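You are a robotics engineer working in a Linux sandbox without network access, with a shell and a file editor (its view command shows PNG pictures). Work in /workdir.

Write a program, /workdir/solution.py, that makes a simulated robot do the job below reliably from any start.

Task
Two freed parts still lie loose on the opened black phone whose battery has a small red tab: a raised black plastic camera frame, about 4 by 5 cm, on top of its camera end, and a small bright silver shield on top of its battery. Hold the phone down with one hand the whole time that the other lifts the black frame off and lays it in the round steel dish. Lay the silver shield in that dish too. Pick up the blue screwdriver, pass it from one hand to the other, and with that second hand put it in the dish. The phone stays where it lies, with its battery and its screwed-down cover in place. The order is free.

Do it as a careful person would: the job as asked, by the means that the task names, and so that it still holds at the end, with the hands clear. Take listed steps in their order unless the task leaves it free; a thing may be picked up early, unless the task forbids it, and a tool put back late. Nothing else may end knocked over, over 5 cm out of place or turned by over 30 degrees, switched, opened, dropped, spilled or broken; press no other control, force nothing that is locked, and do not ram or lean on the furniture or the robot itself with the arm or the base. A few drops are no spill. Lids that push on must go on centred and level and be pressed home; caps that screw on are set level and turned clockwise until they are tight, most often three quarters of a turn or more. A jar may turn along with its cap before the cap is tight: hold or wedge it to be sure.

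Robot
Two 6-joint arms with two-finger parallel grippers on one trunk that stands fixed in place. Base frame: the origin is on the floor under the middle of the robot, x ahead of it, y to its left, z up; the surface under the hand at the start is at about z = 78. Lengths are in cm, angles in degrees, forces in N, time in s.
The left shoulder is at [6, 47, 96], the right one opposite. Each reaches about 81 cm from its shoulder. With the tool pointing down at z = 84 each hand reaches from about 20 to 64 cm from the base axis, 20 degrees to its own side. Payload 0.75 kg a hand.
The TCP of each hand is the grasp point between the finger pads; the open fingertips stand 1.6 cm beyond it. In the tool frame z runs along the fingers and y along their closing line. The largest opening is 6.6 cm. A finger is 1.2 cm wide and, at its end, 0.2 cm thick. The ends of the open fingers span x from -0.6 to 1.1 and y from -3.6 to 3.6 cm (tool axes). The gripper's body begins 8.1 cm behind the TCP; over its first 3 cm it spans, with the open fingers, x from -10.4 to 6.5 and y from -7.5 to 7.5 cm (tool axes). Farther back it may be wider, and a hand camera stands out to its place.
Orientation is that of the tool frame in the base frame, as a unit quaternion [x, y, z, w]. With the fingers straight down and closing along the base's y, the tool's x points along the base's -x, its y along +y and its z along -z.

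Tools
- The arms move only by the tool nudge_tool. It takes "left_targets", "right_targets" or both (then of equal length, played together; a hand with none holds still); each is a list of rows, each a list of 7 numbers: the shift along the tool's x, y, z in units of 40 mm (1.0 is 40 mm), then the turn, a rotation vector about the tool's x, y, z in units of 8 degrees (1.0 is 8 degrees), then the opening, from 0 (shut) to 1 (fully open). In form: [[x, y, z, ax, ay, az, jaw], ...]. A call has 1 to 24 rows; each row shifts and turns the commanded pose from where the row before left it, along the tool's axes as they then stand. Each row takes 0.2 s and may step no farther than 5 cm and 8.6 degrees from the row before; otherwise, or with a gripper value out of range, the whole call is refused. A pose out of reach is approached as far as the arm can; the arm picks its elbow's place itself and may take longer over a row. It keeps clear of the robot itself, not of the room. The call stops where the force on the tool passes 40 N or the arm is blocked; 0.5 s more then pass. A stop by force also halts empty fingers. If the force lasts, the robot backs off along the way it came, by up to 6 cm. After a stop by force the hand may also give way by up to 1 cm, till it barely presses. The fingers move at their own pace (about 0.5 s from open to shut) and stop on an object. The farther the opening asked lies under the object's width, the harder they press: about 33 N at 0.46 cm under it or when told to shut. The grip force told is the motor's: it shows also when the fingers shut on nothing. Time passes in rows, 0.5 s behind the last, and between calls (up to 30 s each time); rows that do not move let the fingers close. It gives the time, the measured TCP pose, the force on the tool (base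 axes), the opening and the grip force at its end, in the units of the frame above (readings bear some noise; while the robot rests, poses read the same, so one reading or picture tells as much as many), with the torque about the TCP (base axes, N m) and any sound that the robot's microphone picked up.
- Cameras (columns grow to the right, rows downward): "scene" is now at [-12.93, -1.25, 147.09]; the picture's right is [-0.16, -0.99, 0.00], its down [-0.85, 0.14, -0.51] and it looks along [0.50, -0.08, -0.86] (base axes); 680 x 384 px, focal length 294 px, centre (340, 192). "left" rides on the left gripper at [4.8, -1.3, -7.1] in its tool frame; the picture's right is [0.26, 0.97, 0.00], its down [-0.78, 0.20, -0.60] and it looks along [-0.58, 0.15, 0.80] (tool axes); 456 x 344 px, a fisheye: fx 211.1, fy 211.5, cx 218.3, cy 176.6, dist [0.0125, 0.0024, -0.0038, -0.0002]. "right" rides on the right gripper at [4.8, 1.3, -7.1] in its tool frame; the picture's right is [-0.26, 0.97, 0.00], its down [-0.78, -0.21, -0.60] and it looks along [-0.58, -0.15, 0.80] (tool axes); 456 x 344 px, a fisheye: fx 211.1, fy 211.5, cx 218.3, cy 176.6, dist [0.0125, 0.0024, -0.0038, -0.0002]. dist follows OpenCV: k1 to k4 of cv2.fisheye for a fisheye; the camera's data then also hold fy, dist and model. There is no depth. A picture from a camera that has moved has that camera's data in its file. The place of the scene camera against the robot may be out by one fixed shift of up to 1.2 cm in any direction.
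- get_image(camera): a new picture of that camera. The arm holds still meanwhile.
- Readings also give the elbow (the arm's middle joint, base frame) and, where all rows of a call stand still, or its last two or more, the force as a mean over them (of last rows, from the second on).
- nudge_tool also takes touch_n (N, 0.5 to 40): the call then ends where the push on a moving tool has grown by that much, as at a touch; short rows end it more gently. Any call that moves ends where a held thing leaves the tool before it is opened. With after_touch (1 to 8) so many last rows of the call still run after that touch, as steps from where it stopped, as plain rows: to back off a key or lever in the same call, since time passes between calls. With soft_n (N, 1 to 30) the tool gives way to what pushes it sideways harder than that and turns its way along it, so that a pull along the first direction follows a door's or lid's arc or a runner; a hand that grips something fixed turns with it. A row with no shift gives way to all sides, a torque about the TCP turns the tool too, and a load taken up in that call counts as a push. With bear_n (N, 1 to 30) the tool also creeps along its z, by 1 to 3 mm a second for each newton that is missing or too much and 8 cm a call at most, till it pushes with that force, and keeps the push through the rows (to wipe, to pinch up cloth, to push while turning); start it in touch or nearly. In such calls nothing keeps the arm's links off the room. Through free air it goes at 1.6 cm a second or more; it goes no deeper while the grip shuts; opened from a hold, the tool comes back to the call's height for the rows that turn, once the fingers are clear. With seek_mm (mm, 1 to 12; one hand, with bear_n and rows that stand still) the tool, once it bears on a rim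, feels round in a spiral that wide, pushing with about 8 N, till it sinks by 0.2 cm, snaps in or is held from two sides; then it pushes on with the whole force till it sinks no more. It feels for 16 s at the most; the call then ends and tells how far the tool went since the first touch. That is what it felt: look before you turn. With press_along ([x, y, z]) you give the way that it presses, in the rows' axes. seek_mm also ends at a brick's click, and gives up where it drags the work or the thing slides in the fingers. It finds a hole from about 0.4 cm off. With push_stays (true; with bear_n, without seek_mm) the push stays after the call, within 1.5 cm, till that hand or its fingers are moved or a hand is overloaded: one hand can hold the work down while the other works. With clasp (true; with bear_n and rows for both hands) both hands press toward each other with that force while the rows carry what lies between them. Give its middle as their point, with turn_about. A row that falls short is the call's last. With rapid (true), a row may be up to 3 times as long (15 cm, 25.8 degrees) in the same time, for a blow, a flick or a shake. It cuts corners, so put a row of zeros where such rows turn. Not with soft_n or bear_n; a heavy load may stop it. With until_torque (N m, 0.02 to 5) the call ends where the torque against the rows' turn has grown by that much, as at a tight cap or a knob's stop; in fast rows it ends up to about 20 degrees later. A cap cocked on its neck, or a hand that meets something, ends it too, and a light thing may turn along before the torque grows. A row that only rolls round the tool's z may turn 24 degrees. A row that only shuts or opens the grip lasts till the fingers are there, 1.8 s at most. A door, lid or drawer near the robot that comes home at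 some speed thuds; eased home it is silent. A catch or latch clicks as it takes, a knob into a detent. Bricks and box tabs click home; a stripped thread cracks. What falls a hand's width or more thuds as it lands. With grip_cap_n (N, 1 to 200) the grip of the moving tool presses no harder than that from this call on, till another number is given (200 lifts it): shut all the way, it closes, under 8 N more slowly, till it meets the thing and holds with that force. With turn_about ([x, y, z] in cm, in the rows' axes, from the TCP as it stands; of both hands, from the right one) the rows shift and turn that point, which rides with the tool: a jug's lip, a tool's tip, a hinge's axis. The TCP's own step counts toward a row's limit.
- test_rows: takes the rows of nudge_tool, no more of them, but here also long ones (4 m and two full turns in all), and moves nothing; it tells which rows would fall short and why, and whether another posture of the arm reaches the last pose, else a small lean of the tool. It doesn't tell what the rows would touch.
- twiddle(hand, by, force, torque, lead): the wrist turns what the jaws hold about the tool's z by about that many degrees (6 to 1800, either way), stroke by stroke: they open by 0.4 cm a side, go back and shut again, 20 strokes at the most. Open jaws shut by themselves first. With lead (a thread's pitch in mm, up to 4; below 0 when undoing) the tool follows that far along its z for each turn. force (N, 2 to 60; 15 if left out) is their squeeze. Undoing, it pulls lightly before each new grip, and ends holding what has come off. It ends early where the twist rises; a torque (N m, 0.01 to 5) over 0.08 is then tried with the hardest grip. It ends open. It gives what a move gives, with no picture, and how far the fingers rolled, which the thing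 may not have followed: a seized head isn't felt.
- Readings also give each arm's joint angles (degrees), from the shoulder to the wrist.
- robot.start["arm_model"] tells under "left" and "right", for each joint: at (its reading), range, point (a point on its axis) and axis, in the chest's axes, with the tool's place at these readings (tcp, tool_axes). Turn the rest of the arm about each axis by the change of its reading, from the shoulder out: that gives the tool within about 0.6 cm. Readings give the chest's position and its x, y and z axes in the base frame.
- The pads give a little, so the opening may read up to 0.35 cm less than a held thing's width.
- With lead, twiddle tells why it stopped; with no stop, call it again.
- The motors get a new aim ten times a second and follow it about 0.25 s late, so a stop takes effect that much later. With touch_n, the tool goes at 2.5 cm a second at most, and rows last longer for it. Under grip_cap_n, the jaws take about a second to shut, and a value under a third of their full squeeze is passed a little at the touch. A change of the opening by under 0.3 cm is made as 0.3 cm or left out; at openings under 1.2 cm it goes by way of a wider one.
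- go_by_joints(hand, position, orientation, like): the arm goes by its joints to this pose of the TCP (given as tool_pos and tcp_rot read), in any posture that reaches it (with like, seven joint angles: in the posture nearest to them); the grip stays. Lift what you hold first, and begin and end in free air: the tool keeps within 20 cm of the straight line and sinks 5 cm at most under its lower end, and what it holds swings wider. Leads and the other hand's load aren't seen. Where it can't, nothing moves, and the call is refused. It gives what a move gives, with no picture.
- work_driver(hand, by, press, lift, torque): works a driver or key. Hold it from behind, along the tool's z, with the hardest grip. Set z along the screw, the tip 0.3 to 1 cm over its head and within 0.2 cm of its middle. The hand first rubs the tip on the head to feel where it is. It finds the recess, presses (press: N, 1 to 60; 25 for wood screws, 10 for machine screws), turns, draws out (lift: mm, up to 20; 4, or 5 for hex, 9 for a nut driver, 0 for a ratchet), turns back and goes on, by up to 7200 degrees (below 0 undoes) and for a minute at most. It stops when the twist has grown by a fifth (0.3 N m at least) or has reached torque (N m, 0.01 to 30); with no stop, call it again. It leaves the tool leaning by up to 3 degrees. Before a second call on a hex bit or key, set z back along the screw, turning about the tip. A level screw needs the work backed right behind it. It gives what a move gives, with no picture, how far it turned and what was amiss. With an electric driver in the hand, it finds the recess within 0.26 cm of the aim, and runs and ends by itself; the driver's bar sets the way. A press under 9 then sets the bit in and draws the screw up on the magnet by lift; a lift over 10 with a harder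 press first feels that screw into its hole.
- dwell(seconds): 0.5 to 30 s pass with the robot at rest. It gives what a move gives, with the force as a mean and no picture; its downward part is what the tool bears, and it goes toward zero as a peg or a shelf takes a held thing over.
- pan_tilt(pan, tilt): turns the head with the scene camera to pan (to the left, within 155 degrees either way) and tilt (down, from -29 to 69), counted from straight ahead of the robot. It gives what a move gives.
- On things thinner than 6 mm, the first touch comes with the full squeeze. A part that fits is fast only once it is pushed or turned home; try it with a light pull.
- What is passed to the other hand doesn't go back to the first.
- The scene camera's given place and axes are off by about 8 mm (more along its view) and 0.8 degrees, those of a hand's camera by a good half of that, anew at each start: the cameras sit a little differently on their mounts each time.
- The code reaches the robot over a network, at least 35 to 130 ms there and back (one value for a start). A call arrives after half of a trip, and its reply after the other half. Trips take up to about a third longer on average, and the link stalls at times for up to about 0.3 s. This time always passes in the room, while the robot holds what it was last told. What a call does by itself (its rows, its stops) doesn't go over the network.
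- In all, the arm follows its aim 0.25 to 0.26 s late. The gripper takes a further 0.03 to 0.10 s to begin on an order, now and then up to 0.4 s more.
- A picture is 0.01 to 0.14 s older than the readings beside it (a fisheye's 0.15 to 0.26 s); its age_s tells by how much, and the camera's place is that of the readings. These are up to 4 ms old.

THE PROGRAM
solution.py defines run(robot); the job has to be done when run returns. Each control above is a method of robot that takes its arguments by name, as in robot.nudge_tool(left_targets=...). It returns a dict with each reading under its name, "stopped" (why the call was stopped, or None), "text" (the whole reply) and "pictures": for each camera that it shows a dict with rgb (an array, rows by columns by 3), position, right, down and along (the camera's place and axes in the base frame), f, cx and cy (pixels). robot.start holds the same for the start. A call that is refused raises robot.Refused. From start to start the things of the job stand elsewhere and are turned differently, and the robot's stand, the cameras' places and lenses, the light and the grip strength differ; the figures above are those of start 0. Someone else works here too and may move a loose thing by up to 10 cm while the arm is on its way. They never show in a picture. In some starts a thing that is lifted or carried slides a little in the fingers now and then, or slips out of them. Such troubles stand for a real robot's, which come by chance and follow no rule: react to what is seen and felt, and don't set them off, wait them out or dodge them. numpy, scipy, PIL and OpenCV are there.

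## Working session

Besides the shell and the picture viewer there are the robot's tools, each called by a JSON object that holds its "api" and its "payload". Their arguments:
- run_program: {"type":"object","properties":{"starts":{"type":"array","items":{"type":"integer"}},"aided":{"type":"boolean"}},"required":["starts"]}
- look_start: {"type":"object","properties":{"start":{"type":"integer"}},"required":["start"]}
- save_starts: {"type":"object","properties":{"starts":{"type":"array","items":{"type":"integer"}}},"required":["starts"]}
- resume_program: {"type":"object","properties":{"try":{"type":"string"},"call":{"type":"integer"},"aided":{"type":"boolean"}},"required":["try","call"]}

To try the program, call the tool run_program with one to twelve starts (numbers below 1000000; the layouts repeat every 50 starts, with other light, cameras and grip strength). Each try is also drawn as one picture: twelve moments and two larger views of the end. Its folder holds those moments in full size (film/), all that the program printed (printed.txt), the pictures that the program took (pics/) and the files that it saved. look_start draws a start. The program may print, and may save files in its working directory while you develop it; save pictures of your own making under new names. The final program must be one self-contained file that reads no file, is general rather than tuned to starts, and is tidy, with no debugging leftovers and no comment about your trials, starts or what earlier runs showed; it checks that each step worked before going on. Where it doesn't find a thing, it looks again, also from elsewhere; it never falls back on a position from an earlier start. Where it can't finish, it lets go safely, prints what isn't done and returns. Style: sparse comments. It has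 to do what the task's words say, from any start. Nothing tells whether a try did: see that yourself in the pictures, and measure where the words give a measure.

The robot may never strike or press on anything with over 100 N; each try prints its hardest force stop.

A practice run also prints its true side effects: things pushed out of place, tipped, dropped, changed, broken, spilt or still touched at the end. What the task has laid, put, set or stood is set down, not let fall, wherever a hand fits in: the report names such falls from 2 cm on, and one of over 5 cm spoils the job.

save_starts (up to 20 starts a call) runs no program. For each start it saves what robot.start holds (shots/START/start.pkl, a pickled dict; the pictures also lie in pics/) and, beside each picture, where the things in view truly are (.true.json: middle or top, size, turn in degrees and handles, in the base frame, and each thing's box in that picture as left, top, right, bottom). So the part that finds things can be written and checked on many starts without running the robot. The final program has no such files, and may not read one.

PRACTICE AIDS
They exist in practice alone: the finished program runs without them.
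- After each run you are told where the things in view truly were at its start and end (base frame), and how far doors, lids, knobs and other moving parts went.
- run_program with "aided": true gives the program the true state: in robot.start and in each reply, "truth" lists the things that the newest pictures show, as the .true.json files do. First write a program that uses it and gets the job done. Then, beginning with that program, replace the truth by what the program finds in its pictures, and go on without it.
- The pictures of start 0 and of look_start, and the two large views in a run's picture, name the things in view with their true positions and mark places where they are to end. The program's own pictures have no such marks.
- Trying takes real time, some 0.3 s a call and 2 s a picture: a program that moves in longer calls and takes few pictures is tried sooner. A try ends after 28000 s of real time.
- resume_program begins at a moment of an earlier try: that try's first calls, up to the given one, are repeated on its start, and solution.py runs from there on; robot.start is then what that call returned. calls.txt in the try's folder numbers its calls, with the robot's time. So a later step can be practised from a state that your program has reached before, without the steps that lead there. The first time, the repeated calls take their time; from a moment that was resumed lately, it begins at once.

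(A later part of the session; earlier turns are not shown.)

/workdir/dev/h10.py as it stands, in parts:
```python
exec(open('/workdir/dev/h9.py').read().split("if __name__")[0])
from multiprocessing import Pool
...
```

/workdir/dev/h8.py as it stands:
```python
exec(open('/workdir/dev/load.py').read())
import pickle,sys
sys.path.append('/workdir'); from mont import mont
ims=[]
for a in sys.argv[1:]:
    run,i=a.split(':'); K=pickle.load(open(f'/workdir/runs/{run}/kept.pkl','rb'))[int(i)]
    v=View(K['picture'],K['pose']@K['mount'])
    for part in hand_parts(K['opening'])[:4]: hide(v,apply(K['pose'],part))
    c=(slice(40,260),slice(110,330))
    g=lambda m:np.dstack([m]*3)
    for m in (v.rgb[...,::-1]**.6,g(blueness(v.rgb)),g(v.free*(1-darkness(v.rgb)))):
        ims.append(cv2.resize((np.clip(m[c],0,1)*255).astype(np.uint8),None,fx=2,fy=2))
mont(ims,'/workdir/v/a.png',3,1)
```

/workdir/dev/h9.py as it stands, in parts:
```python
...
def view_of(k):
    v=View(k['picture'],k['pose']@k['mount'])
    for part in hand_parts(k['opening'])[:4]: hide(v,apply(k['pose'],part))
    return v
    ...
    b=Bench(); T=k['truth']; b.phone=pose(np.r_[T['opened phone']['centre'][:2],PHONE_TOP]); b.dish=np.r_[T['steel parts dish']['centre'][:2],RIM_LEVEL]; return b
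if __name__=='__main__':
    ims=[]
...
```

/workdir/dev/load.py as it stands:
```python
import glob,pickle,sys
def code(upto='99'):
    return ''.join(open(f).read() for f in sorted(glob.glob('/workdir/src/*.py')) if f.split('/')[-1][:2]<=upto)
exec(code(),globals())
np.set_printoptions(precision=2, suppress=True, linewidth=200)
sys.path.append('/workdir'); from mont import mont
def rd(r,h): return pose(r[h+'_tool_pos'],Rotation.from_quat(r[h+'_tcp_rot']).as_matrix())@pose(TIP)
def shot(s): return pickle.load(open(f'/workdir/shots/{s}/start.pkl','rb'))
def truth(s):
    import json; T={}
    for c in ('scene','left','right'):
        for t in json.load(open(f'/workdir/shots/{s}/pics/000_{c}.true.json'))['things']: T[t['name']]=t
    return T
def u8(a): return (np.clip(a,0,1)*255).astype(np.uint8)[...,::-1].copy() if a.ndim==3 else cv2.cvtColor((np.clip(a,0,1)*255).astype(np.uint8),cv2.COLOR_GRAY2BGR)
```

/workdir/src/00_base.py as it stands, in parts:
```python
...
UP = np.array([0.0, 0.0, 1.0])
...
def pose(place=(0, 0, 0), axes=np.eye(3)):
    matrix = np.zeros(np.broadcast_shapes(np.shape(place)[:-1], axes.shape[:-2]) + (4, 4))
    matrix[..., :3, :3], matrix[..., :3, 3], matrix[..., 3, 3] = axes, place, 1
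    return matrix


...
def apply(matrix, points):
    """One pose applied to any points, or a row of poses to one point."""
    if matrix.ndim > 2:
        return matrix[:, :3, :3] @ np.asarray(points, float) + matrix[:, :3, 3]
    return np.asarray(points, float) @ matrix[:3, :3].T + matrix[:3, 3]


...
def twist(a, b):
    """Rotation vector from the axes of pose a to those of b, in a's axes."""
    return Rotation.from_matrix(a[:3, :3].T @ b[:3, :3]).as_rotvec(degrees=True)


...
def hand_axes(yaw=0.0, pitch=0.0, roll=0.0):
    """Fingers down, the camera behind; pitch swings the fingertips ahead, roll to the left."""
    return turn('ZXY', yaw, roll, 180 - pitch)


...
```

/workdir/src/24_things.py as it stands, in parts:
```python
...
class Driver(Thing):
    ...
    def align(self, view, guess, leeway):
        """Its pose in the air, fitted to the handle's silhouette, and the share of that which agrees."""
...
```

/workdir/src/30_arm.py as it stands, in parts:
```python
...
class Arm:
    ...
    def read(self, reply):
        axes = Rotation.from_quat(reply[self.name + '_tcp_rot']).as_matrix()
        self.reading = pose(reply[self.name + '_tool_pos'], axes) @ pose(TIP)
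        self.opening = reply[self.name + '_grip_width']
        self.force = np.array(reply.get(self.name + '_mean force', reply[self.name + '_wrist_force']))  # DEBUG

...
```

View /workdir/runs/028_start12/film.png

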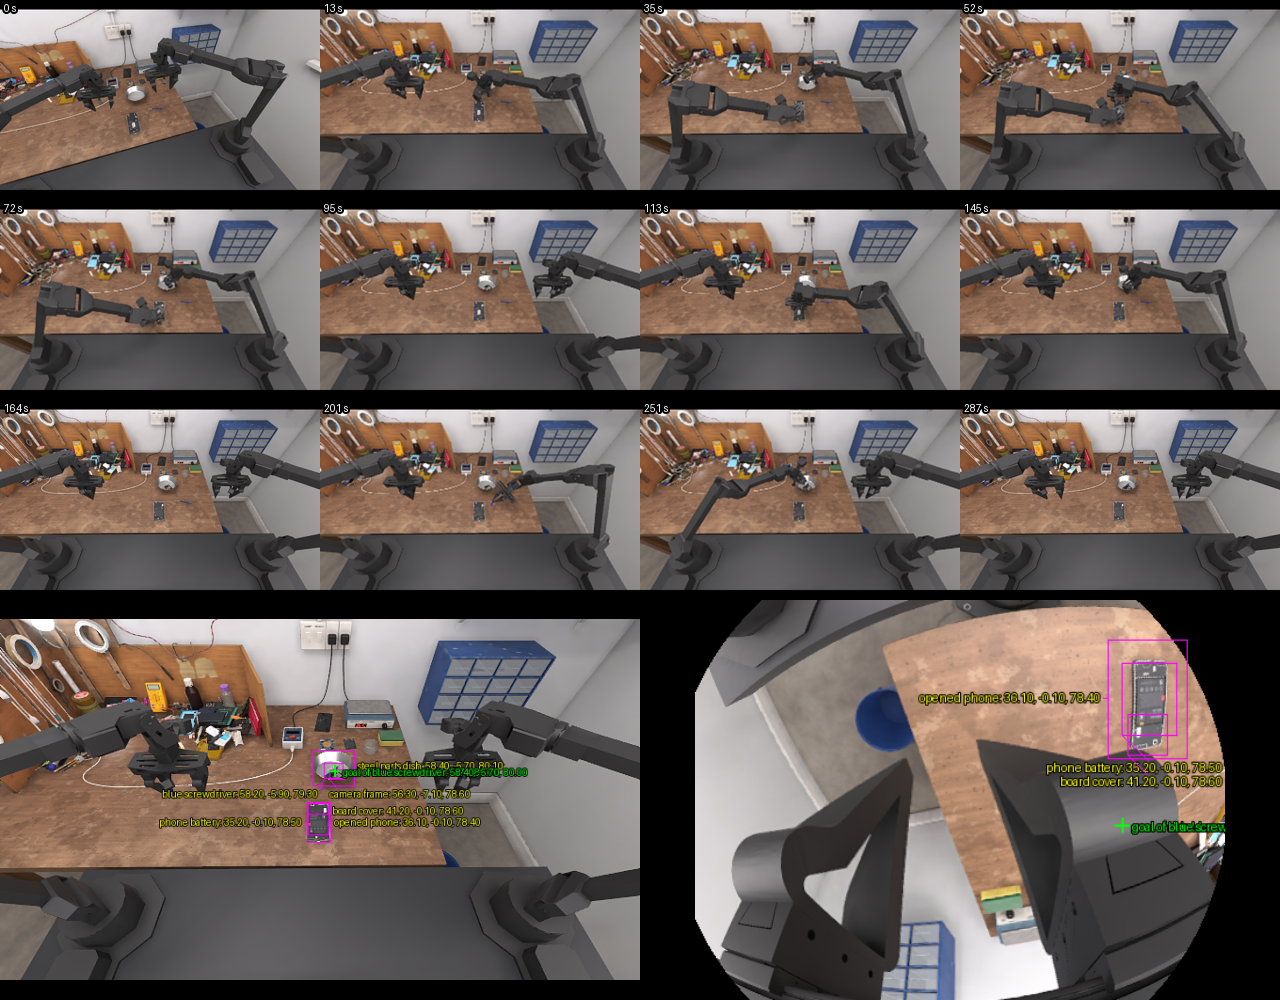

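{"api": "run_program", "payload": {"starts": [2,10,11,19,31,35,4,7,13,14,15,16], "aided": true}}

```text
start 2: the program ran to its end; ended at 522 s after 308 calls; force stops 0; side effects: none; picture: runs/029_start2/film.png
truly, at the start (base frame, cm): opened phone middle [36.0, 0.0, 78.4], turned -90.0 degrees; camera frame middle [40.9, -0.5, 78.9], turned -90.0 degrees; steel parts dish middle [57.2, -5.3, 80.1], turned -56.0 degrees; shield can middle [34.5, 0.0, 78.8], turned -90.0 degrees; blue screwdriver middle [30.7, -21.1, 78.5], turned 146.0 degrees; phone battery middle [35.1, 0.0, 78.5], turned -90.0 degrees; board cover middle [41.1, 0.0, 78.6], turned -90.0 degrees; small plastic cup middle [70.5, -21.0, 80.0], turned -90.0 degrees
truly, at the end (base frame, cm): opened phone middle [36.1, 0.1, 78.4], turned -89.0 degrees; camera frame middle [54.6, -7.1, 78.6], turned -52.0 degrees; steel parts dish middle [57.1, -5.4, 80.1], turned -56.0 degrees; shield can middle [53.8, -5.6, 78.9], turned -20.0 degrees; blue screwdriver middle [57.8, -5.3, 78.9], turned -65.0 degrees; phone battery middle [35.2, 0.1, 78.5], turned -89.0 degrees; board cover middle [41.2, 0.2, 78.6], turned -89.0 degrees
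truly, parts that move: phone power button slides from 0 (shut) to 1 (open) mm: -0 at the start, -0 to -0 on the way, -0 at the end; charger switch turns from -9 (shut) to 9 (open) degrees: -9 at the start, -9 to -9 on the way, -9 at the end; heater knob turns from 0 (shut) to 120 (open) degrees: 0 at the start, 0 to 0 on the way, 0 at the end; top bench drawer unit drawer slides from 0 (shut) to 273 (open) mm: 0 at the start, 0 to 0 on the way, 0 at the end
Trouble: the silver shield slipped out of the right hand.
Trouble: the silver shield slipped out of the right hand.
Trouble: the left hand does not see the screwdriver.
Trouble: the left hand does not see the screwdriver.
Trouble: the left hand does not see the screwdriver.
Trouble: the left hand does not see the screwdriver.
Trouble: the left hand does not see the screwdriver.
Trouble: the left hand does not see the screwdriver.
Trouble: the left hand does not see the screwdriver.
Trouble: the left hand does not see the screwdriver.
Trouble: the left hand does not see the screwdriver.
Trouble: the left hand does not see the screwdriver.
All three things lie in the dish.

start 10: the program ran to its end; ended at 526 s after 314 calls; force stops 0; side effects: none; picture: runs/029_start10/film.png
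truly, at the start (base frame, cm): opened phone middle [36.0, 0.0, 78.4], turned -90.0 degrees; camera frame middle [40.9, -0.5, 78.9], turned -90.0 degrees; steel parts dish middle [58.8, -6.3, 80.1], turned -162.0 degrees; shield can middle [34.5, 0.0, 78.8], turned -90.0 degrees; blue screwdriver middle [27.9, -21.7, 78.5], turned 58.0 degrees; phone battery middle [35.1, 0.0, 78.5], turned -90.0 degrees; board cover middle [41.1, 0.0, 78.6], turned -90.0 degrees; small plastic cup middle [70.5, -21.0, 80.0], turned -90.0 degrees; usb plug middle [71.1, 10.0, 79.1], turned -90.0 degrees
truly, at the end (base frame, cm): opened phone middle [36.1, -0.4, 78.4], turned -89.0 degrees; camera frame middle [56.4, -8.3, 78.6], turned -53.0 degrees; steel parts dish middle [58.7, -6.4, 80.1], turned -162.0 degrees; blue screwdriver middle [34.4, -10.5, 78.5], turned 136.0 degrees; phone battery middle [35.2, -0.4, 78.5], turned -89.0 degrees; board cover middle [41.2, -0.3, 78.6], turned -89.0 degrees
truly, parts that move: charger switch turns from -9 (shut) to 9 (open) degrees: -9 at the start, -9 to -9 on the way, -9 at the end; phone power button slides from 0 (shut) to 1 (open) mm: -0 at the start, -0 to -0 on the way, -0 at the end; heater knob turns from 0 (shut) to 120 (open) degrees: 0 at the start, 0 to 0 on the way, 0 at the end
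Trouble: the silver shield slipped out of the right hand.
Trouble: the silver shield slipped out of the right hand.
Trouble: the left hand does not see the screwdriver.
Trouble: the left hand does not see the screwdriver.
Trouble: the left hand does not see the screwdriver.
Trouble: the left hand does not see the screwdriver.
Trouble: the left hand does not see the screwdriver.
Trouble: the left hand does not see the screwdriver.
Trouble: the left hand does not see the screwdriver.
Trouble: the left hand does not see the screwdriver.
Trouble: the left hand does not see the screwdriver.
Trouble: the left hand does not see the screwdriver.
Trouble: the left hand does not see the screwdriver.
Trouble: the left hand does not see the screwdriver.
Trouble: the left hand does not see the screwdriver.
Trouble: the left hand does not see the screwdriver.
Not in the dish: blue screwdriver

start 11: the program ran to its end; ended at 311 s after 180 calls; force stops 1, the hardest at 40 N; side effects: none; picture: runs/029_start11/film.png
truly, at the start (base frame, cm): opened phone middle [36.0, 0.0, 78.4], turned -90.0 degrees; camera frame middle [40.9, -0.5, 78.9], turned -90.0 degrees; steel parts dish middle [57.5, -7.2, 80.1], turned -87.0 degrees; shield can middle [34.5, 0.0, 78.8], turned -90.0 degrees; blue screwdriver middle [37.3, -10.3, 78.5], turned -85.0 degrees; phone battery middle [35.1, 0.0, 78.5], turned -90.0 degrees; board cover middle [41.1, 0.0, 78.6], turned -90.0 degrees; small plastic cup middle [70.5, -21.0, 80.0], turned -90.0 degrees
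truly, at the end (base frame, cm): opened phone middle [36.1, -0.1, 78.4], turned -90.0 degrees; camera frame middle [54.9, -9.0, 78.6], turned -54.0 degrees; steel parts dish middle [57.4, -7.3, 80.1], turned -87.0 degrees; shield can middle [60.1, -9.6, 78.5], turned -9.0 degrees; blue screwdriver middle [58.8, -6.2, 78.9], turned 51.0 degrees; phone battery middle [35.2, -0.1, 78.5], turned -90.0 degrees; board cover middle [41.2, 0.0, 78.6], turned -90.0 degrees
truly, parts that move: phone power button slides from 0 (shut) to 1 (open) mm: -0 at the start, -0 to -0 on the way, -0 at the end; charger switch turns from -9 (shut) to 9 (open) degrees: -9 at the start, -9 to -9 on the way, -9 at the end; heater knob turns from 0 (shut) to 120 (open) degrees: 0 at the start, 0 to 0 on the way, 0 at the end
Trouble: stopped in row 4 (left hand): the force on the tool passed its limit at 40 N (the readings are from after the stop); the commanded pose is now the measured one.
All three things lie in the dish.

start 19: the program ran to its end; ended at 451 s after 280 calls; force stops 0; side effects: none; picture: runs/029_start19/film.png
truly, at the start (base frame, cm): opened phone middle [36.0, 0.0, 78.4], turned -90.0 degrees; camera frame middle [40.9, -0.5, 78.9], turned -90.0 degrees; steel parts dish middle [54.7, -7.2, 80.1], turned -3.0 degrees; shield can middle [34.5, 0.0, 78.8], turned -90.0 degrees; blue screwdriver middle [34.2, -21.6, 78.5], turned -171.0 degrees; phone battery middle [35.1, 0.0, 78.5], turned -90.0 degrees; board cover middle [41.1, 0.0, 78.6], turned -90.0 degrees
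truly, at the end (base frame, cm): opened phone middle [36.1, 0.4, 78.4], turned -90.0 degrees; camera frame middle [52.5, -9.1, 78.6], turned -49.0 degrees; steel parts dish middle [54.7, -7.3, 80.1], turned -3.0 degrees; blue screwdriver middle [54.1, -8.4, 79.3], turned 32.0 degrees; phone battery middle [35.2, 0.4, 78.5], turned -90.0 degrees; board cover middle [41.2, 0.4, 78.6], turned -90.0 degrees
truly, parts that move: phone power button slides from 0 (shut) to 1 (open) mm: -0 at the start, -0 to -0 on the way, -0 at the end; charger switch turns from -9 (shut) to 9 (open) degrees: -9 at the start, -9 to -9 on the way, -9 at the end; heater knob turns from 0 (shut) to 120 (open) degrees: 0 at the start, 0 to 0 on the way, 0 at the end
Trouble: the black frame slipped out of the right hand.
Trouble: the black frame slipped out of the right hand.
Trouble: the right hand missed the black frame (opening 4.68 cm).
Trouble: the right hand missed the black frame (opening 5.13 cm).
All three things lie in the dish.

start 31: the program ran to its end; ended at 322 s after 205 calls; force stops 0; side effects: none; picture: runs/029_start31/film.png
truly, at the start (base frame, cm): opened phone middle [36.0, 0.0, 78.4], turned -90.0 degrees; camera frame middle [40.9, -0.5, 78.9], turned -90.0 degrees; steel parts dish middle [57.6, -5.9, 80.1], turned -30.0 degrees; shield can middle [34.5, 0.0, 78.8], turned -90.0 degrees; blue screwdriver middle [43.4, -19.3, 78.5], turned 2.0 degrees; phone battery middle [35.1, 0.0, 78.5], turned -90.0 degrees; board cover middle [41.1, 0.0, 78.6], turned -90.0 degrees; usb plug middle [71.1, 10.0, 79.1], turned -90.0 degrees; charger switch middle [74.8, 10.0, 82.0], turned to -9.0 degrees (shut -9.0, open 9.0)
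truly, at the end (base frame, cm): opened phone middle [36.1, -0.3, 78.4], turned -89.0 degrees; camera frame middle [55.1, -7.4, 78.6], turned -53.0 degrees; steel parts dish middle [57.6, -5.7, 80.1], turned -31.0 degrees; shield can middle [58.2, -6.0, 78.8], turned -160.0 degrees; blue screwdriver middle [58.9, -4.1, 78.9], turned 58.0 degrees; phone battery middle [35.2, -0.3, 78.5], turned -89.0 degrees; board cover middle [41.2, -0.2, 78.6], turned -89.0 degrees
truly, parts that move: charger switch turns from -9 (shut) to 9 (open) degrees: -9 at the start, -9 to -9 on the way, -9 at the end; phone power button slides from 0 (shut) to 1 (open) mm: -0 at the start, -0 to -0 on the way, -0 at the end; heater knob turns from 0 (shut) to 120 (open) degrees: 0 at the start, 0 to 0 on the way, 0 at the end; top bench drawer unit drawer slides from 0 (shut) to 273 (open) mm: 0 at the start, 0 to 0 on the way, 0 at the end
Trouble: the silver shield slipped out of the right hand.
Trouble: the blue screwdriver was not found.
All three things lie in the dish.

start 35: the program ran to its end; ended at 550 s after 346 calls; force stops 0; side effects: none; picture: runs/029_start35/film.png
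truly, at the start (base frame, cm): opened phone middle [41.0, 0.0, 78.4], turned -90.0 degrees; camera frame middle [45.9, -0.5, 78.9], turned -90.0 degrees; steel parts dish middle [60.1, -3.2, 80.1], turned 152.0 degrees; shield can middle [39.5, 0.0, 78.8], turned -90.0 degrees; blue screwdriver middle [39.8, -14.4, 78.5], turned 5.0 degrees; phone battery middle [40.1, 0.0, 78.5], turned -90.0 degrees; board cover middle [46.1, 0.0, 78.6], turned -90.0 degrees
truly, at the end (base frame, cm): opened phone middle [41.0, -0.2, 78.4], turned -89.0 degrees; camera frame middle [60.0, -2.9, 78.6], turned -55.0 degrees; steel parts dish middle [60.1, -3.0, 80.1], turned 151.0 degrees; shield can middle [58.7, -5.5, 78.9], turned 114.0 degrees; blue screwdriver middle [60.4, -3.6, 79.2], turned -43.0 degrees; phone battery middle [40.1, -0.2, 78.5], turned -89.0 degrees; board cover middle [46.1, -0.2, 78.6], turned -89.0 degrees
truly, parts that move: phone power button slides from 0 (shut) to 1 (open) mm: -0 at the start, -0 to -0 on the way, -0 at the end; charger switch turns from -9 (shut) to 9 (open) degrees: -9 at the start, -9 to -9 on the way, -9 at the end; heater knob turns from 0 (shut) to 120 (open) degrees: 0 at the start, 0 to 0 on the way, 0 at the end
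Trouble: the black frame slipped out of the right hand.
Trouble: the silver shield slipped out of the right hand.
Trouble: the blue screwdriver slipped out of the right hand.
Trouble: the left hand does not see the screwdriver.
Trouble: the left hand does not see the screwdriver.
Trouble: the left hand does not see the screwdriver.
Trouble: the left hand does not see the screwdriver.
Trouble: the left hand does not see the screwdriver.
Trouble: the left hand does not see the screwdriver.
Trouble: the left hand does not see the screwdriver.
Trouble: the left hand does not see the screwdriver.
All three things lie in the dish.

start 4: the program ran to its end; ended at 388 s after 240 calls; force stops 0; side effects: none; picture: runs/029_start4/film.png
truly, at the start (base frame, cm): opened phone middle [36.0, 5.0, 78.4], turned -90.0 degrees; camera frame middle [40.9, 4.5, 78.9], turned -90.0 degrees; steel parts dish middle [56.4, -1.9, 80.1], turned -16.0 degrees; shield can middle [34.5, 5.0, 78.8], turned -90.0 degrees; blue screwdriver middle [33.7, -11.7, 78.5], turned -11.0 degrees; phone battery middle [35.1, 5.0, 78.5], turned -90.0 degrees; board cover middle [41.1, 5.0, 78.6], turned -90.0 degrees
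truly, at the end (base frame, cm): opened phone middle [36.2, 4.7, 78.4], turned -89.0 degrees; camera frame middle [51.7, -6.1, 78.6], turned -138.0 degrees; steel parts dish middle [53.6, -8.6, 80.1], turned -18.0 degrees; blue screwdriver middle [55.9, -9.4, 79.0], turned 158.0 degrees; phone battery middle [35.3, 4.7, 78.5], turned -89.0 degrees; board cover middle [41.3, 4.8, 78.6], turned -89.0 degrees; phone power button middle [37.4, 1.1, 78.4], slid to -0.0 (shut 0.0, open 0.1); phone screw middle [39.8, 1.7, 78.6], turned -89.0 degrees; phone screw middle [42.8, 1.8, 78.6], turned -89.0 degrees
truly, parts that move: charger switch turns from -9 (shut) to 9 (open) degrees: -9 at the start, -9 to -9 on the way, -9 at the end; heater knob turns from 0 (shut) to 120 (open) degrees: 0 at the start, 0 to 0 on the way, 0 at the end; phone power button slides from 0 (shut) to 1 (open) mm: -0 at the start, -0 to -0 on the way, -0 at the end
Trouble: the hands cannot meet.
Trouble: the hands cannot meet.
Trouble: the hands cannot meet.
Trouble: the hands cannot meet.
Trouble: the right hand does not see the screwdriver.
Trouble: the right hand does not see the screwdriver.
Trouble: the right hand does not see the screwdriver.
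Trouble: the right hand does not see the screwdriver.
All three things lie in the dish.

start 7: the program ran to its end; ended at 307 s after 201 calls; force stops 0; side effects: none; picture: runs/029_start7/film.png
truly, at the start (base frame, cm): opened phone middle [36.0, 10.0, 78.4], turned -90.0 degrees; camera frame middle [40.9, 9.5, 78.9], turned -90.0 degrees; steel parts dish middle [54.5, -0.5, 80.1], turned 165.0 degrees; shield can middle [34.5, 10.0, 78.8], turned -90.0 degrees; blue screwdriver middle [36.3, -1.3, 78.5], turned -39.0 degrees; phone battery middle [35.1, 10.0, 78.5], turned -90.0 degrees; board cover middle [41.1, 10.0, 78.6], turned -90.0 degrees; small plastic cup middle [70.5, -11.0, 80.0], turned -90.0 degrees
truly, at the end (base frame, cm): opened phone middle [36.1, 9.5, 78.4], turned -91.0 degrees; camera frame middle [59.3, 3.3, 78.6], turned -129.0 degrees; steel parts dish middle [60.5, 2.5, 80.1], turned 165.0 degrees; shield can middle [58.7, 7.0, 78.8], turned 126.0 degrees; blue screwdriver middle [60.3, 2.2, 79.3], turned -41.0 degrees; phone battery middle [35.2, 9.5, 78.5], turned -91.0 degrees; board cover middle [41.2, 9.3, 78.6], turned -91.0 degrees
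truly, parts that move: charger switch turns from -9 (shut) to 9 (open) degrees: -9 at the start, -9 to -9 on the way, -9 at the end; heater knob turns from 0 (shut) to 120 (open) degrees: 0 at the start, 0 to 0 on the way, 0 at the end; phone power button slides from 0 (shut) to 1 (open) mm: -0 at the start, -0 to -0 on the way, -0 at the end
Trouble: the silver shield slipped out of the left hand.
Trouble: the silver shield slipped out of the left hand.
All three things lie in the dish.

start 13: the program ran to its end; ended at 255 s after 156 calls; force stops 0; side effects: none; picture: runs/029_start13/film.png
truly, at the start (base frame, cm): opened phone middle [36.0, 5.0, 78.4], turned -90.0 degrees; camera frame middle [40.9, 4.5, 78.9], turned -90.0 degrees; steel parts dish middle [55.7, 0.4, 80.1], turned 135.0 degrees; shield can middle [34.5, 5.0, 78.8], turned -90.0 degrees; blue screwdriver middle [35.5, -5.3, 78.5], turned -71.0 degrees; phone battery middle [35.1, 5.0, 78.5], turned -90.0 degrees; board cover middle [41.1, 5.0, 78.6], turned -90.0 degrees; usb plug middle [71.1, 15.0, 79.1], turned -90.0 degrees
truly, at the end (base frame, cm): opened phone middle [36.2, 4.7, 78.4], turned -90.0 degrees; camera frame middle [54.2, 2.3, 78.6], turned -144.0 degrees; steel parts dish middle [55.6, 0.4, 80.1], turned 134.0 degrees; shield can middle [54.1, -2.7, 78.5], turned -126.0 degrees; blue screwdriver middle [55.0, -1.3, 79.4], turned 73.0 degrees; phone battery middle [35.3, 4.7, 78.5], turned -90.0 degrees; board cover middle [41.3, 4.7, 78.6], turned -90.0 degrees; phone screw middle [42.8, 1.6, 78.6], turned -90.0 degrees
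truly, parts that move: charger switch turns from -9 (shut) to 9 (open) degrees: -9 at the start, -9 to -9 on the way, -9 at the end; heater knob turns from 0 (shut) to 120 (open) degrees: 0 at the start, 0 to 0 on the way, 0 at the end; phone power button slides from 0 (shut) to 1 (open) mm: -0 at the start, -0 to -0 on the way, -0 at the end
All three things lie in the dish.

start 14: the program ran to its end; ended at 360 s after 212 calls; force stops 0; side effects: none; picture: runs/029_start14/film.png
truly, at the start (base frame, cm): opened phone middle [36.0, 5.0, 78.4], turned -90.0 degrees; camera frame middle [40.9, 4.5, 78.9], turned -90.0 degrees; steel parts dish middle [56.1, -5.9, 80.1], turned 179.0 degrees; shield can middle [34.5, 5.0, 78.8], turned -90.0 degrees; blue screwdriver middle [39.3, -7.5, 78.5], turned 79.0 degrees; board cover middle [41.1, 5.0, 78.6], turned -90.0 degrees; phone battery middle [35.1, 5.0, 78.5], turned -90.0 degrees; usb plug middle [71.1, 15.0, 79.1], turned -90.0 degrees; charger switch middle [74.8, 15.0, 82.0], turned to -9.0 degrees (shut -9.0, open 9.0); small plastic cup middle [70.5, -16.0, 80.0], turned -90.0 degrees; bench charger middle [77.1, 15.0, 79.8], turned -90.0 degrees
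truly, at the end (base frame, cm): opened phone middle [35.8, 5.0, 78.4], turned -90.0 degrees; camera frame middle [55.9, -6.2, 78.6], turned -139.0 degrees; steel parts dish middle [56.0, -5.9, 80.1], turned 180.0 degrees; shield can middle [53.4, -8.3, 78.5], turned -140.0 degrees; blue screwdriver middle [54.8, -3.3, 79.3], turned -58.0 degrees; phone battery middle [34.9, 5.0, 78.5], turned -90.0 degrees; board cover middle [40.9, 5.1, 78.6], turned -90.0 degrees; phone power button middle [37.0, 1.4, 78.4], slid to -0.0 (shut 0.0, open 0.1)
truly, parts that move: charger switch turns from -9 (shut) to 9 (open) degrees: -9 at the start, -9 to -9 on the way, -9 at the end; phone power button slides from 0 (shut) to 1 (open) mm: -0 at the start, -0 to -0 on the way, -0 at the end; heater knob turns from 0 (shut) to 120 (open) degrees: 0 at the start, 0 to 0 on the way, 0 at the end
Trouble: the left hand does not see the screwdriver.
Trouble: the left hand does not see the screwdriver.
Trouble: the left hand does not see the screwdriver.
Trouble: the left hand does not see the screwdriver.
All three things lie in the dish.

start 15: the program ran to its end; ended at 252 s after 158 calls; force stops 0; side effects: none; picture: runs/029_start15/film.png
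truly, at the start (base frame, cm): opened phone middle [36.0, 5.0, 78.4], turned -90.0 degrees; camera frame middle [40.9, 4.5, 78.9], turned -90.0 degrees; steel parts dish middle [56.6, -3.8, 80.1], turned 171.0 degrees; shield can middle [34.5, 5.0, 78.8], turned -90.0 degrees; blue screwdriver middle [25.8, -13.4, 78.5], turned -112.0 degrees; phone battery middle [35.1, 5.0, 78.5], turned -90.0 degrees; board cover middle [41.1, 5.0, 78.6], turned -90.0 degrees; usb plug middle [71.1, 15.0, 79.1], turned -90.0 degrees
truly, at the end (base frame, cm): opened phone middle [36.1, 5.1, 78.4], turned -91.0 degrees; camera frame middle [55.6, -3.0, 78.6], turned -135.0 degrees; steel parts dish middle [56.6, -3.7, 80.1], turned 171.0 degrees; shield can middle [54.3, -6.3, 78.7], turned -40.0 degrees; blue screwdriver middle [55.7, -3.8, 79.3], turned -146.0 degrees; phone battery middle [35.2, 5.1, 78.5], turned -91.0 degrees; board cover middle [41.2, 5.0, 78.6], turned -91.0 degrees
truly, parts that move: charger switch turns from -9 (shut) to 9 (open) degrees: -9 at the start, -9 to -9 on the way, -9 at the end; heater knob turns from 0 (shut) to 120 (open) degrees: 0 at the start, 0 to 0 on the way, 0 at the end; phone power button slides from 0 (shut) to 1 (open) mm: -0 at the start, -0 to -0 on the way, -0 at the end
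All three things lie in the dish.

start 16: the program ran to its end; ended at 273 s after 158 calls; force stops 0; side effects: none; picture: runs/029_start16/film.png
truly, at the start (base frame, cm): opened phone middle [36.0, 5.0, 78.4], turned -90.0 degrees; camera frame middle [40.9, 4.5, 78.9], turned -90.0 degrees; steel parts dish middle [59.6, 1.5, 80.1], turned -56.0 degrees; shield can middle [34.5, 5.0, 78.8], turned -90.0 degrees; blue screwdriver middle [26.1, -13.5, 78.5], turned -79.0 degrees; phone battery middle [35.1, 5.0, 78.5], turned -90.0 degrees; board cover middle [41.1, 5.0, 78.6], turned -90.0 degrees; usb plug middle [71.1, 15.0, 79.1], turned -90.0 degrees
truly, at the end (base frame, cm): opened phone middle [36.0, 4.6, 78.4], turned -90.0 degrees; camera frame middle [56.5, 2.6, 78.6], turned -109.0 degrees; steel parts dish middle [59.4, 1.7, 80.1], turned -56.0 degrees; shield can middle [61.1, 3.7, 78.5], turned -129.0 degrees; blue screwdriver middle [58.6, 1.6, 79.3], turned -143.0 degrees; phone battery middle [35.1, 4.6, 78.5], turned -90.0 degrees; board cover middle [41.1, 4.6, 78.6], turned -90.0 degrees
truly, parts that move: charger switch turns from -9 (shut) to 9 (open) degrees: -9 at the start, -9 to -9 on the way, -9 at the end; heater knob turns from 0 (shut) to 120 (open) degrees: 0 at the start, 0 to 0 on the way, 0 at the end; phone power button slides from 0 (shut) to 1 (open) mm: -0 at the start, -0 to -0 on the way, -0 at the end
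All three things lie in the dish.
```

```bash
cd /workdir; cat > dev/sum.py <<'EOF'
import pickle,glob,sys,numpy as np
for f in sorted(sum((glob.glob(f'/workdir/runs/{p}*/kept.pkl') for p in sys.argv[1:]),[])):
    K=pickle.load(open(f,'rb')); T=K[-1]['truth']
    if not T: continue
    d=np.array(T['steel parts dish']['centre'])
    print(f.split('/')[-2],[(round(float(np.hypot(*(T[n]['centre']-d)[:2])),1),T[n]['centre'][2]) for n in ('camera frame','shield can','blue screwdriver')])
EOF
python3 dev/sum.py 029; for s in 2 10 35 4 14; do echo == $s; grep -B1 -m1 "meeting" runs/029_start$s/log.txt | cut -c1-150;  grep -m1 -B6 "does not see" runs/029_start$s/log.txt | grep "pic\|driver from" | cut -c1-170; done
```

```text
029_start10 [(3.0, 78.6), (4.1, 78.5), (19.1, 87.2)]
029_start11 [(3.0, 78.6), (3.5, 78.5), (1.8, 78.9)]
029_start13 [(2.4, 78.6), (3.4, 78.5), (1.8, 79.4)]
029_start14 [(0.3, 78.6), (3.5, 78.5), (2.9, 79.3)]
029_start15 [(1.2, 78.6), (3.5, 78.7), (0.9, 79.3)]
029_start16 [(3.0, 78.6), (2.6, 78.5), (0.8, 79.3)]
029_start19 [(2.8, 78.6), (3.3, 78.5), (1.3, 79.3)]
029_start2 [(3.0, 78.6), (3.3, 78.9), (0.7, 78.9)]
029_start31 [(3.0, 78.6), (0.7, 78.8), (2.1, 78.9)]
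029_start35 [(0.1, 78.6), (2.9, 78.9), (0.7, 79.2)]
029_start4 [(3.1, 78.6), (2.0, 78.5), (2.4, 79.0)]
029_start7 [(1.4, 78.6), (4.8, 78.8), (0.4, 79.3)]
== 2
131 move right to [ 30.85 -20.72  84.24] off [0.07 0.13 0.04] 0.4 F [  0.37   0.14 -10.23] w 0.81 effort 0.0
131 meeting [33.5  -8.49 87.  ] [-42 -39  38] [ -7  24 -13] [-2.26 -0.45 -0.26] [ 0.82 -0.5  -0.29]
136 pic 30 left
136 driver from left moved [0.17 0.75 0.29] [ 0.    0.52 -0.93] quality 0.16 in hand [-2.93 -0.42  7.48] ERR [-0.76  0.92  0.46] yaw 27 (tilt 51)
== 10
137 move right to [ 28.34 -21.74  83.43] off [-0.01  0.11  0.2 ] 0.7 F [-0.91 -0.33 -9.51] w 0.84 effort 0.08
137 meeting [37.1  -7.25 87.  ] [-60 -39  25] [-29  21 -26] [-2.26 -0.45 -0.26] [ 0.82 -0.5  -0.29]
142 pic 31 left
142 driver from left moved [0.11 0.22 0.14] [-0.    0.26 -0.5 ] quality 0.0 in hand [-2.33 -0.71  7.8 ] ERR [-0.61 -1.32 -0.68] yaw 16 (tilt 44)
== 35
160 move right to [ 39.26 -16.7   83.8 ] off [ 0.05 -0.16 -0.23] 0.6 F [-1.65 -1.26 -8.87] w 0.84 effort 0.26
160 meeting [42.29 -8.67 87.  ] [-56 -39  38] [-14  21 -26] [-2.26 -0.5  -0.13] [ 0.82 -0.55 -0.15]
165 pic 35 left
165 driver from left moved [0.01 0.02 0.38] [0.   0.52 0.06] quality 0.16 in hand [-1.81 -1.48  7.85] ERR [0.21 0.58 0.59] yaw 29 (tilt 50)
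== 4
149 move left to [38.34 -7.71 83.64] off [-0.06  0.07 -0.49] 0.6 F [ 1.12 -0.63 -8.33] w 0.76 effort 2.11
149 meeting [37.33 -5.84 87.  ] [ 31 -45 -57] [-46  -9  26] [-2.62  0.79  0.21] [0.42 0.88 0.23]
154 pic 33 right
154 driver from right moved [ 0.64 -0.75  1.17] [-0.    2.24  1.61] quality 0.1 in hand [-3.16  1.64  7.36] ERR [-0.22 -0.04 -1.01] yaw -68 (tilt 78)
== 14
119 move right to [39.7  -6.52 83.75] off [-0.09 -0.2  -0.45] 0.7 F [-2.55 -3.16 -9.14] w 0.82 effort 0.07
119 meeting [36.63 -5.13 87.  ] [-42 -44  38] [ -7  24 -13] [-2.26 -0.45 -0.26] [ 0.82 -0.5  -0.29]
124 pic 28 left
124 driver from left moved [0.28 0.4  0.49] [ 0.    0.83 -0.8 ] quality 0.0 in hand [-1.96 -0.06  8.54] ERR [-0.69 -0.41 -0.64] yaw 28 (tilt 54)
```

```bash
cd /workdir && sed -i 's/c=(slice(40,260),slice(110,330))/c=(slice(60,230),slice(130,310))/; s/fx=2,fy=2/fx=1.5,fy=1.5/; s/a.png.,3,1/a.png'"'"',6,1/' dev/h8.py; rm -f v/a.png; python3 dev/h8.py 029_start2:30 029_start10:31 029_start35:35 029_start4:33 029_start14:28 029_start13:28
```

```text
(no output)
```

View /workdir/v/a.png

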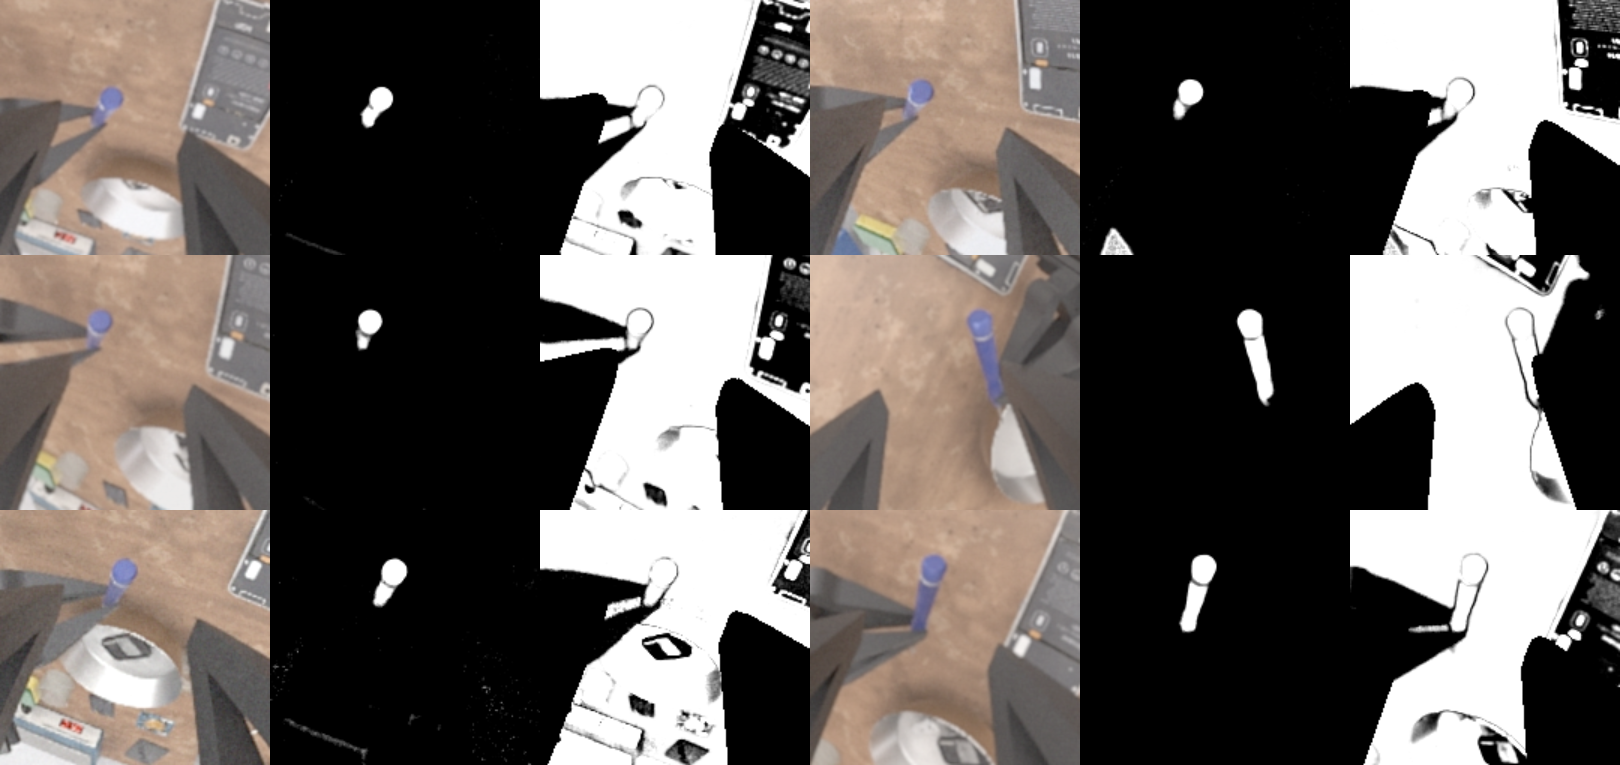

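```bash
cd /workdir && cat > dev/h13.py <<'EOF'
exec(open('/workdir/dev/h9.py').read().split("if __name__")[0])
import re
d=Driver()
for f in sorted(sum((glob.glob(f'/workdir/runs/{p}*/log.txt') for p in sys.argv[1:]),[])):
    L=open(f).read().split('\n'); K=pickle.load(open(f.replace('log.txt','kept.pkl'),'rb')); n=0
    for j,l in enumerate(L):
        if ' meeting ' in l and n<1:
            n+=1; v=[np.array(x.split(),float) for x in re.findall(r'\[(.*?)\]',l)]; be=np.degrees(np.arcsin(v[4][0])); x=v[3][0]-0.9*v[4][0]
            grip=pose((x,0,0),hand_axes(0,be))@pose(UP*.9)
            p=next((m for m in L[j:] if ' pic ' in m),None)
            k=K[int(p.split()[2])]; guess=k['pose']@pose(UP*7)@inv(grip)
            found,q=d.align(view_of(k),guess,1.5*np.array([1,1,1,5,5]))
            t=k['truth']['blue screwdriver']
            print(f.split('/')[-2],round(be),round(x),'q %.2f'%q,(inv(guess)@found)[:3,3],twist(guess,found),'err',apply(found,(1.45,0,0))-t['centre'])
EOF
python3 dev/h13.py 029; grep -n "grasp\|cannot\|meeting" runs/029_start4/log.txt | cut -c1-150 | tail -14; grep -B7 -A2 "TROUBLE" runs/029_start11/log.txt | cut -c1-170
```

```text
029_start10 55 -3 q 0.84 [ 0.09 -0.99  1.43] [ 0.   -0.18 -2.2 ] err [-0.19 -0.62 -0.35]
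029_start11 55 -3 q 0.89 [-0.05 -0.24 -1.14] [-0.    1.3   1.11] err [-0.72  0.28 -0.72]
029_start13 35 -3 q 0.92 [-0.   -0.02 -0.32] [-0.    0.38  1.29] err [-0.08 -0.03 -0.26]
029_start14 55 -3 q 0.88 [ 0.13 -0.25  0.52] [-0.    0.56 -1.33] err [-0.71  0.27 -0.32]
029_start15 45 -3 q 0.94 [ 0.08  0.09 -0.47] [ 0.    0.44 -1.32] err [-0.89 -0.89 -0.31]
029_start16 45 -2 q 0.89 [ 0.21  0.18 -0.53] [0.   0.56 0.46] err [ 0.22 -0.01 -0.01]
029_start19 55 -3 q 0.92 [-0.27  1.4   0.95] [ 0.   -2.17  1.04] err [ 0.82  0.89 -0.03]
029_start2 55 -3 q 0.92 [ 0.44 -0.51  1.66] [ 0.   -2.29 -2.91] err [0.21 0.07 0.28]
029_start31 55 -3 q 0.90 [-0.63 -1.65 -1.55] [0.   0.36 2.04] err [-0.09 -1.11 -0.61]
029_start35 55 -3 q 0.83 [ 0.11 -1.7   0.03] [-0.    2.97 -2.04] err [ 0.6 -0.5 -0. ]
029_start4 25 -3 q 0.94 [0.05 1.93 0.5 ] [0.   1.55 1.24] err [-0.07  0.6  -0.44]
029_start7 35 -2 q 0.91 [ 0.08 -0.01 -0.5 ] [-0.   -0.37  0.24] err [-0.4   0.37 -0.22]
34: 23 grasp left black frame 3.9 Grasp(x=1, yaw=0, pitch=10, width=4.0, opening=5.8, way_out=array([0., 0., 1.]))
85: 61 grasp right silver shield 1.5 Grasp(x=0, yaw=180, pitch=30, width=1.8, opening=3.6, way_out=array([0., 0., 1.]))
136: 99 grasp left blue screwdriver 6.0 Grasp(x=2.35, yaw=0, pitch=25, width=0.95, opening=2.75, way_out=array([0., 0., 1.]))
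155:119 TROUBLE the hands cannot meet
156:120 TROUBLE the hands cannot meet
157:121 TROUBLE the hands cannot meet
158:122 TROUBLE the hands cannot meet
169:130 grasp left blue screwdriver 4.4 Grasp(x=2.35, yaw=0, pitch=20, width=0.95, opening=2.75, way_out=array([0., 0., 1.]))
193:149 meeting [37.33 -5.84 87.  ] [ 31 -45 -57] [-46  -9  26] [-2.62  0.79  0.21] [0.42 0.88 0.23]
201:156 meeting [37.33 -5.84 87.  ] [ 31 -45 -57] [-46  -9  26] [-2.62  0.79  0.21] [0.42 0.88 0.23]
209:163 meeting [37.33 -5.84 87.  ] [ 31 -45 -57] [-46  -9  26] [-2.62  0.79  0.21] [0.42 0.88 0.23]
217:170 meeting [37.33 -5.84 87.  ] [ 31 -45 -57] [-46  -9  26] [-2.62  0.79  0.21] [0.42 0.88 0.23]
236:185 grasp left blue screwdriver 4.1 Grasp(x=2.35, yaw=0, pitch=20, width=0.95, opening=2.75, way_out=array([0., 0., 1.]))
258:202 meeting [37.33 -5.84 87.  ] [ 31 -46 -57] [-46  -9  26] [-2.62  0.79  0.21] [0.42 0.88 0.23]
158 jaw left 1.71 1.71
159 move left to [54.04 -5.05 86.85] off [-0.13  0.13 -1.79] 1.5 F [-2.44  3.14 -9.08] w 1.71 effort 2.16
161 pic 37 left
161 dish quality 0.84 0.9 dz -0.06 [ 0.19  0.12 -0.16]
161 fix left slip [-0.55 -0.2  -0.06] dish [56.44 -7.21 82.3 ]
161 track blue screwdriver [59.1  -7.42 84.  ] -33 up [ 0.33 -0.38] score 0.13 ERR [ 2.4  -2.06  5.58] yaw 5 (tilt 45)
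162    [call 162] nudge_tool stops so far: 1, the hardest at 40 N / stopped in row 4 (left hand): the force on the tool passed its limit at 40 N (the readings are from af
162 TROUBLE stopped in row 4 (left hand): the force on the tool passed its limit at 40 N (the readings are from after the stop); the commanded pose is now the measured on
163    [call 163] dwell stops so far: 1, the hardest at 40 N
164    [call 164] nudge_tool stops so far: 1, the hardest at 40 N
```

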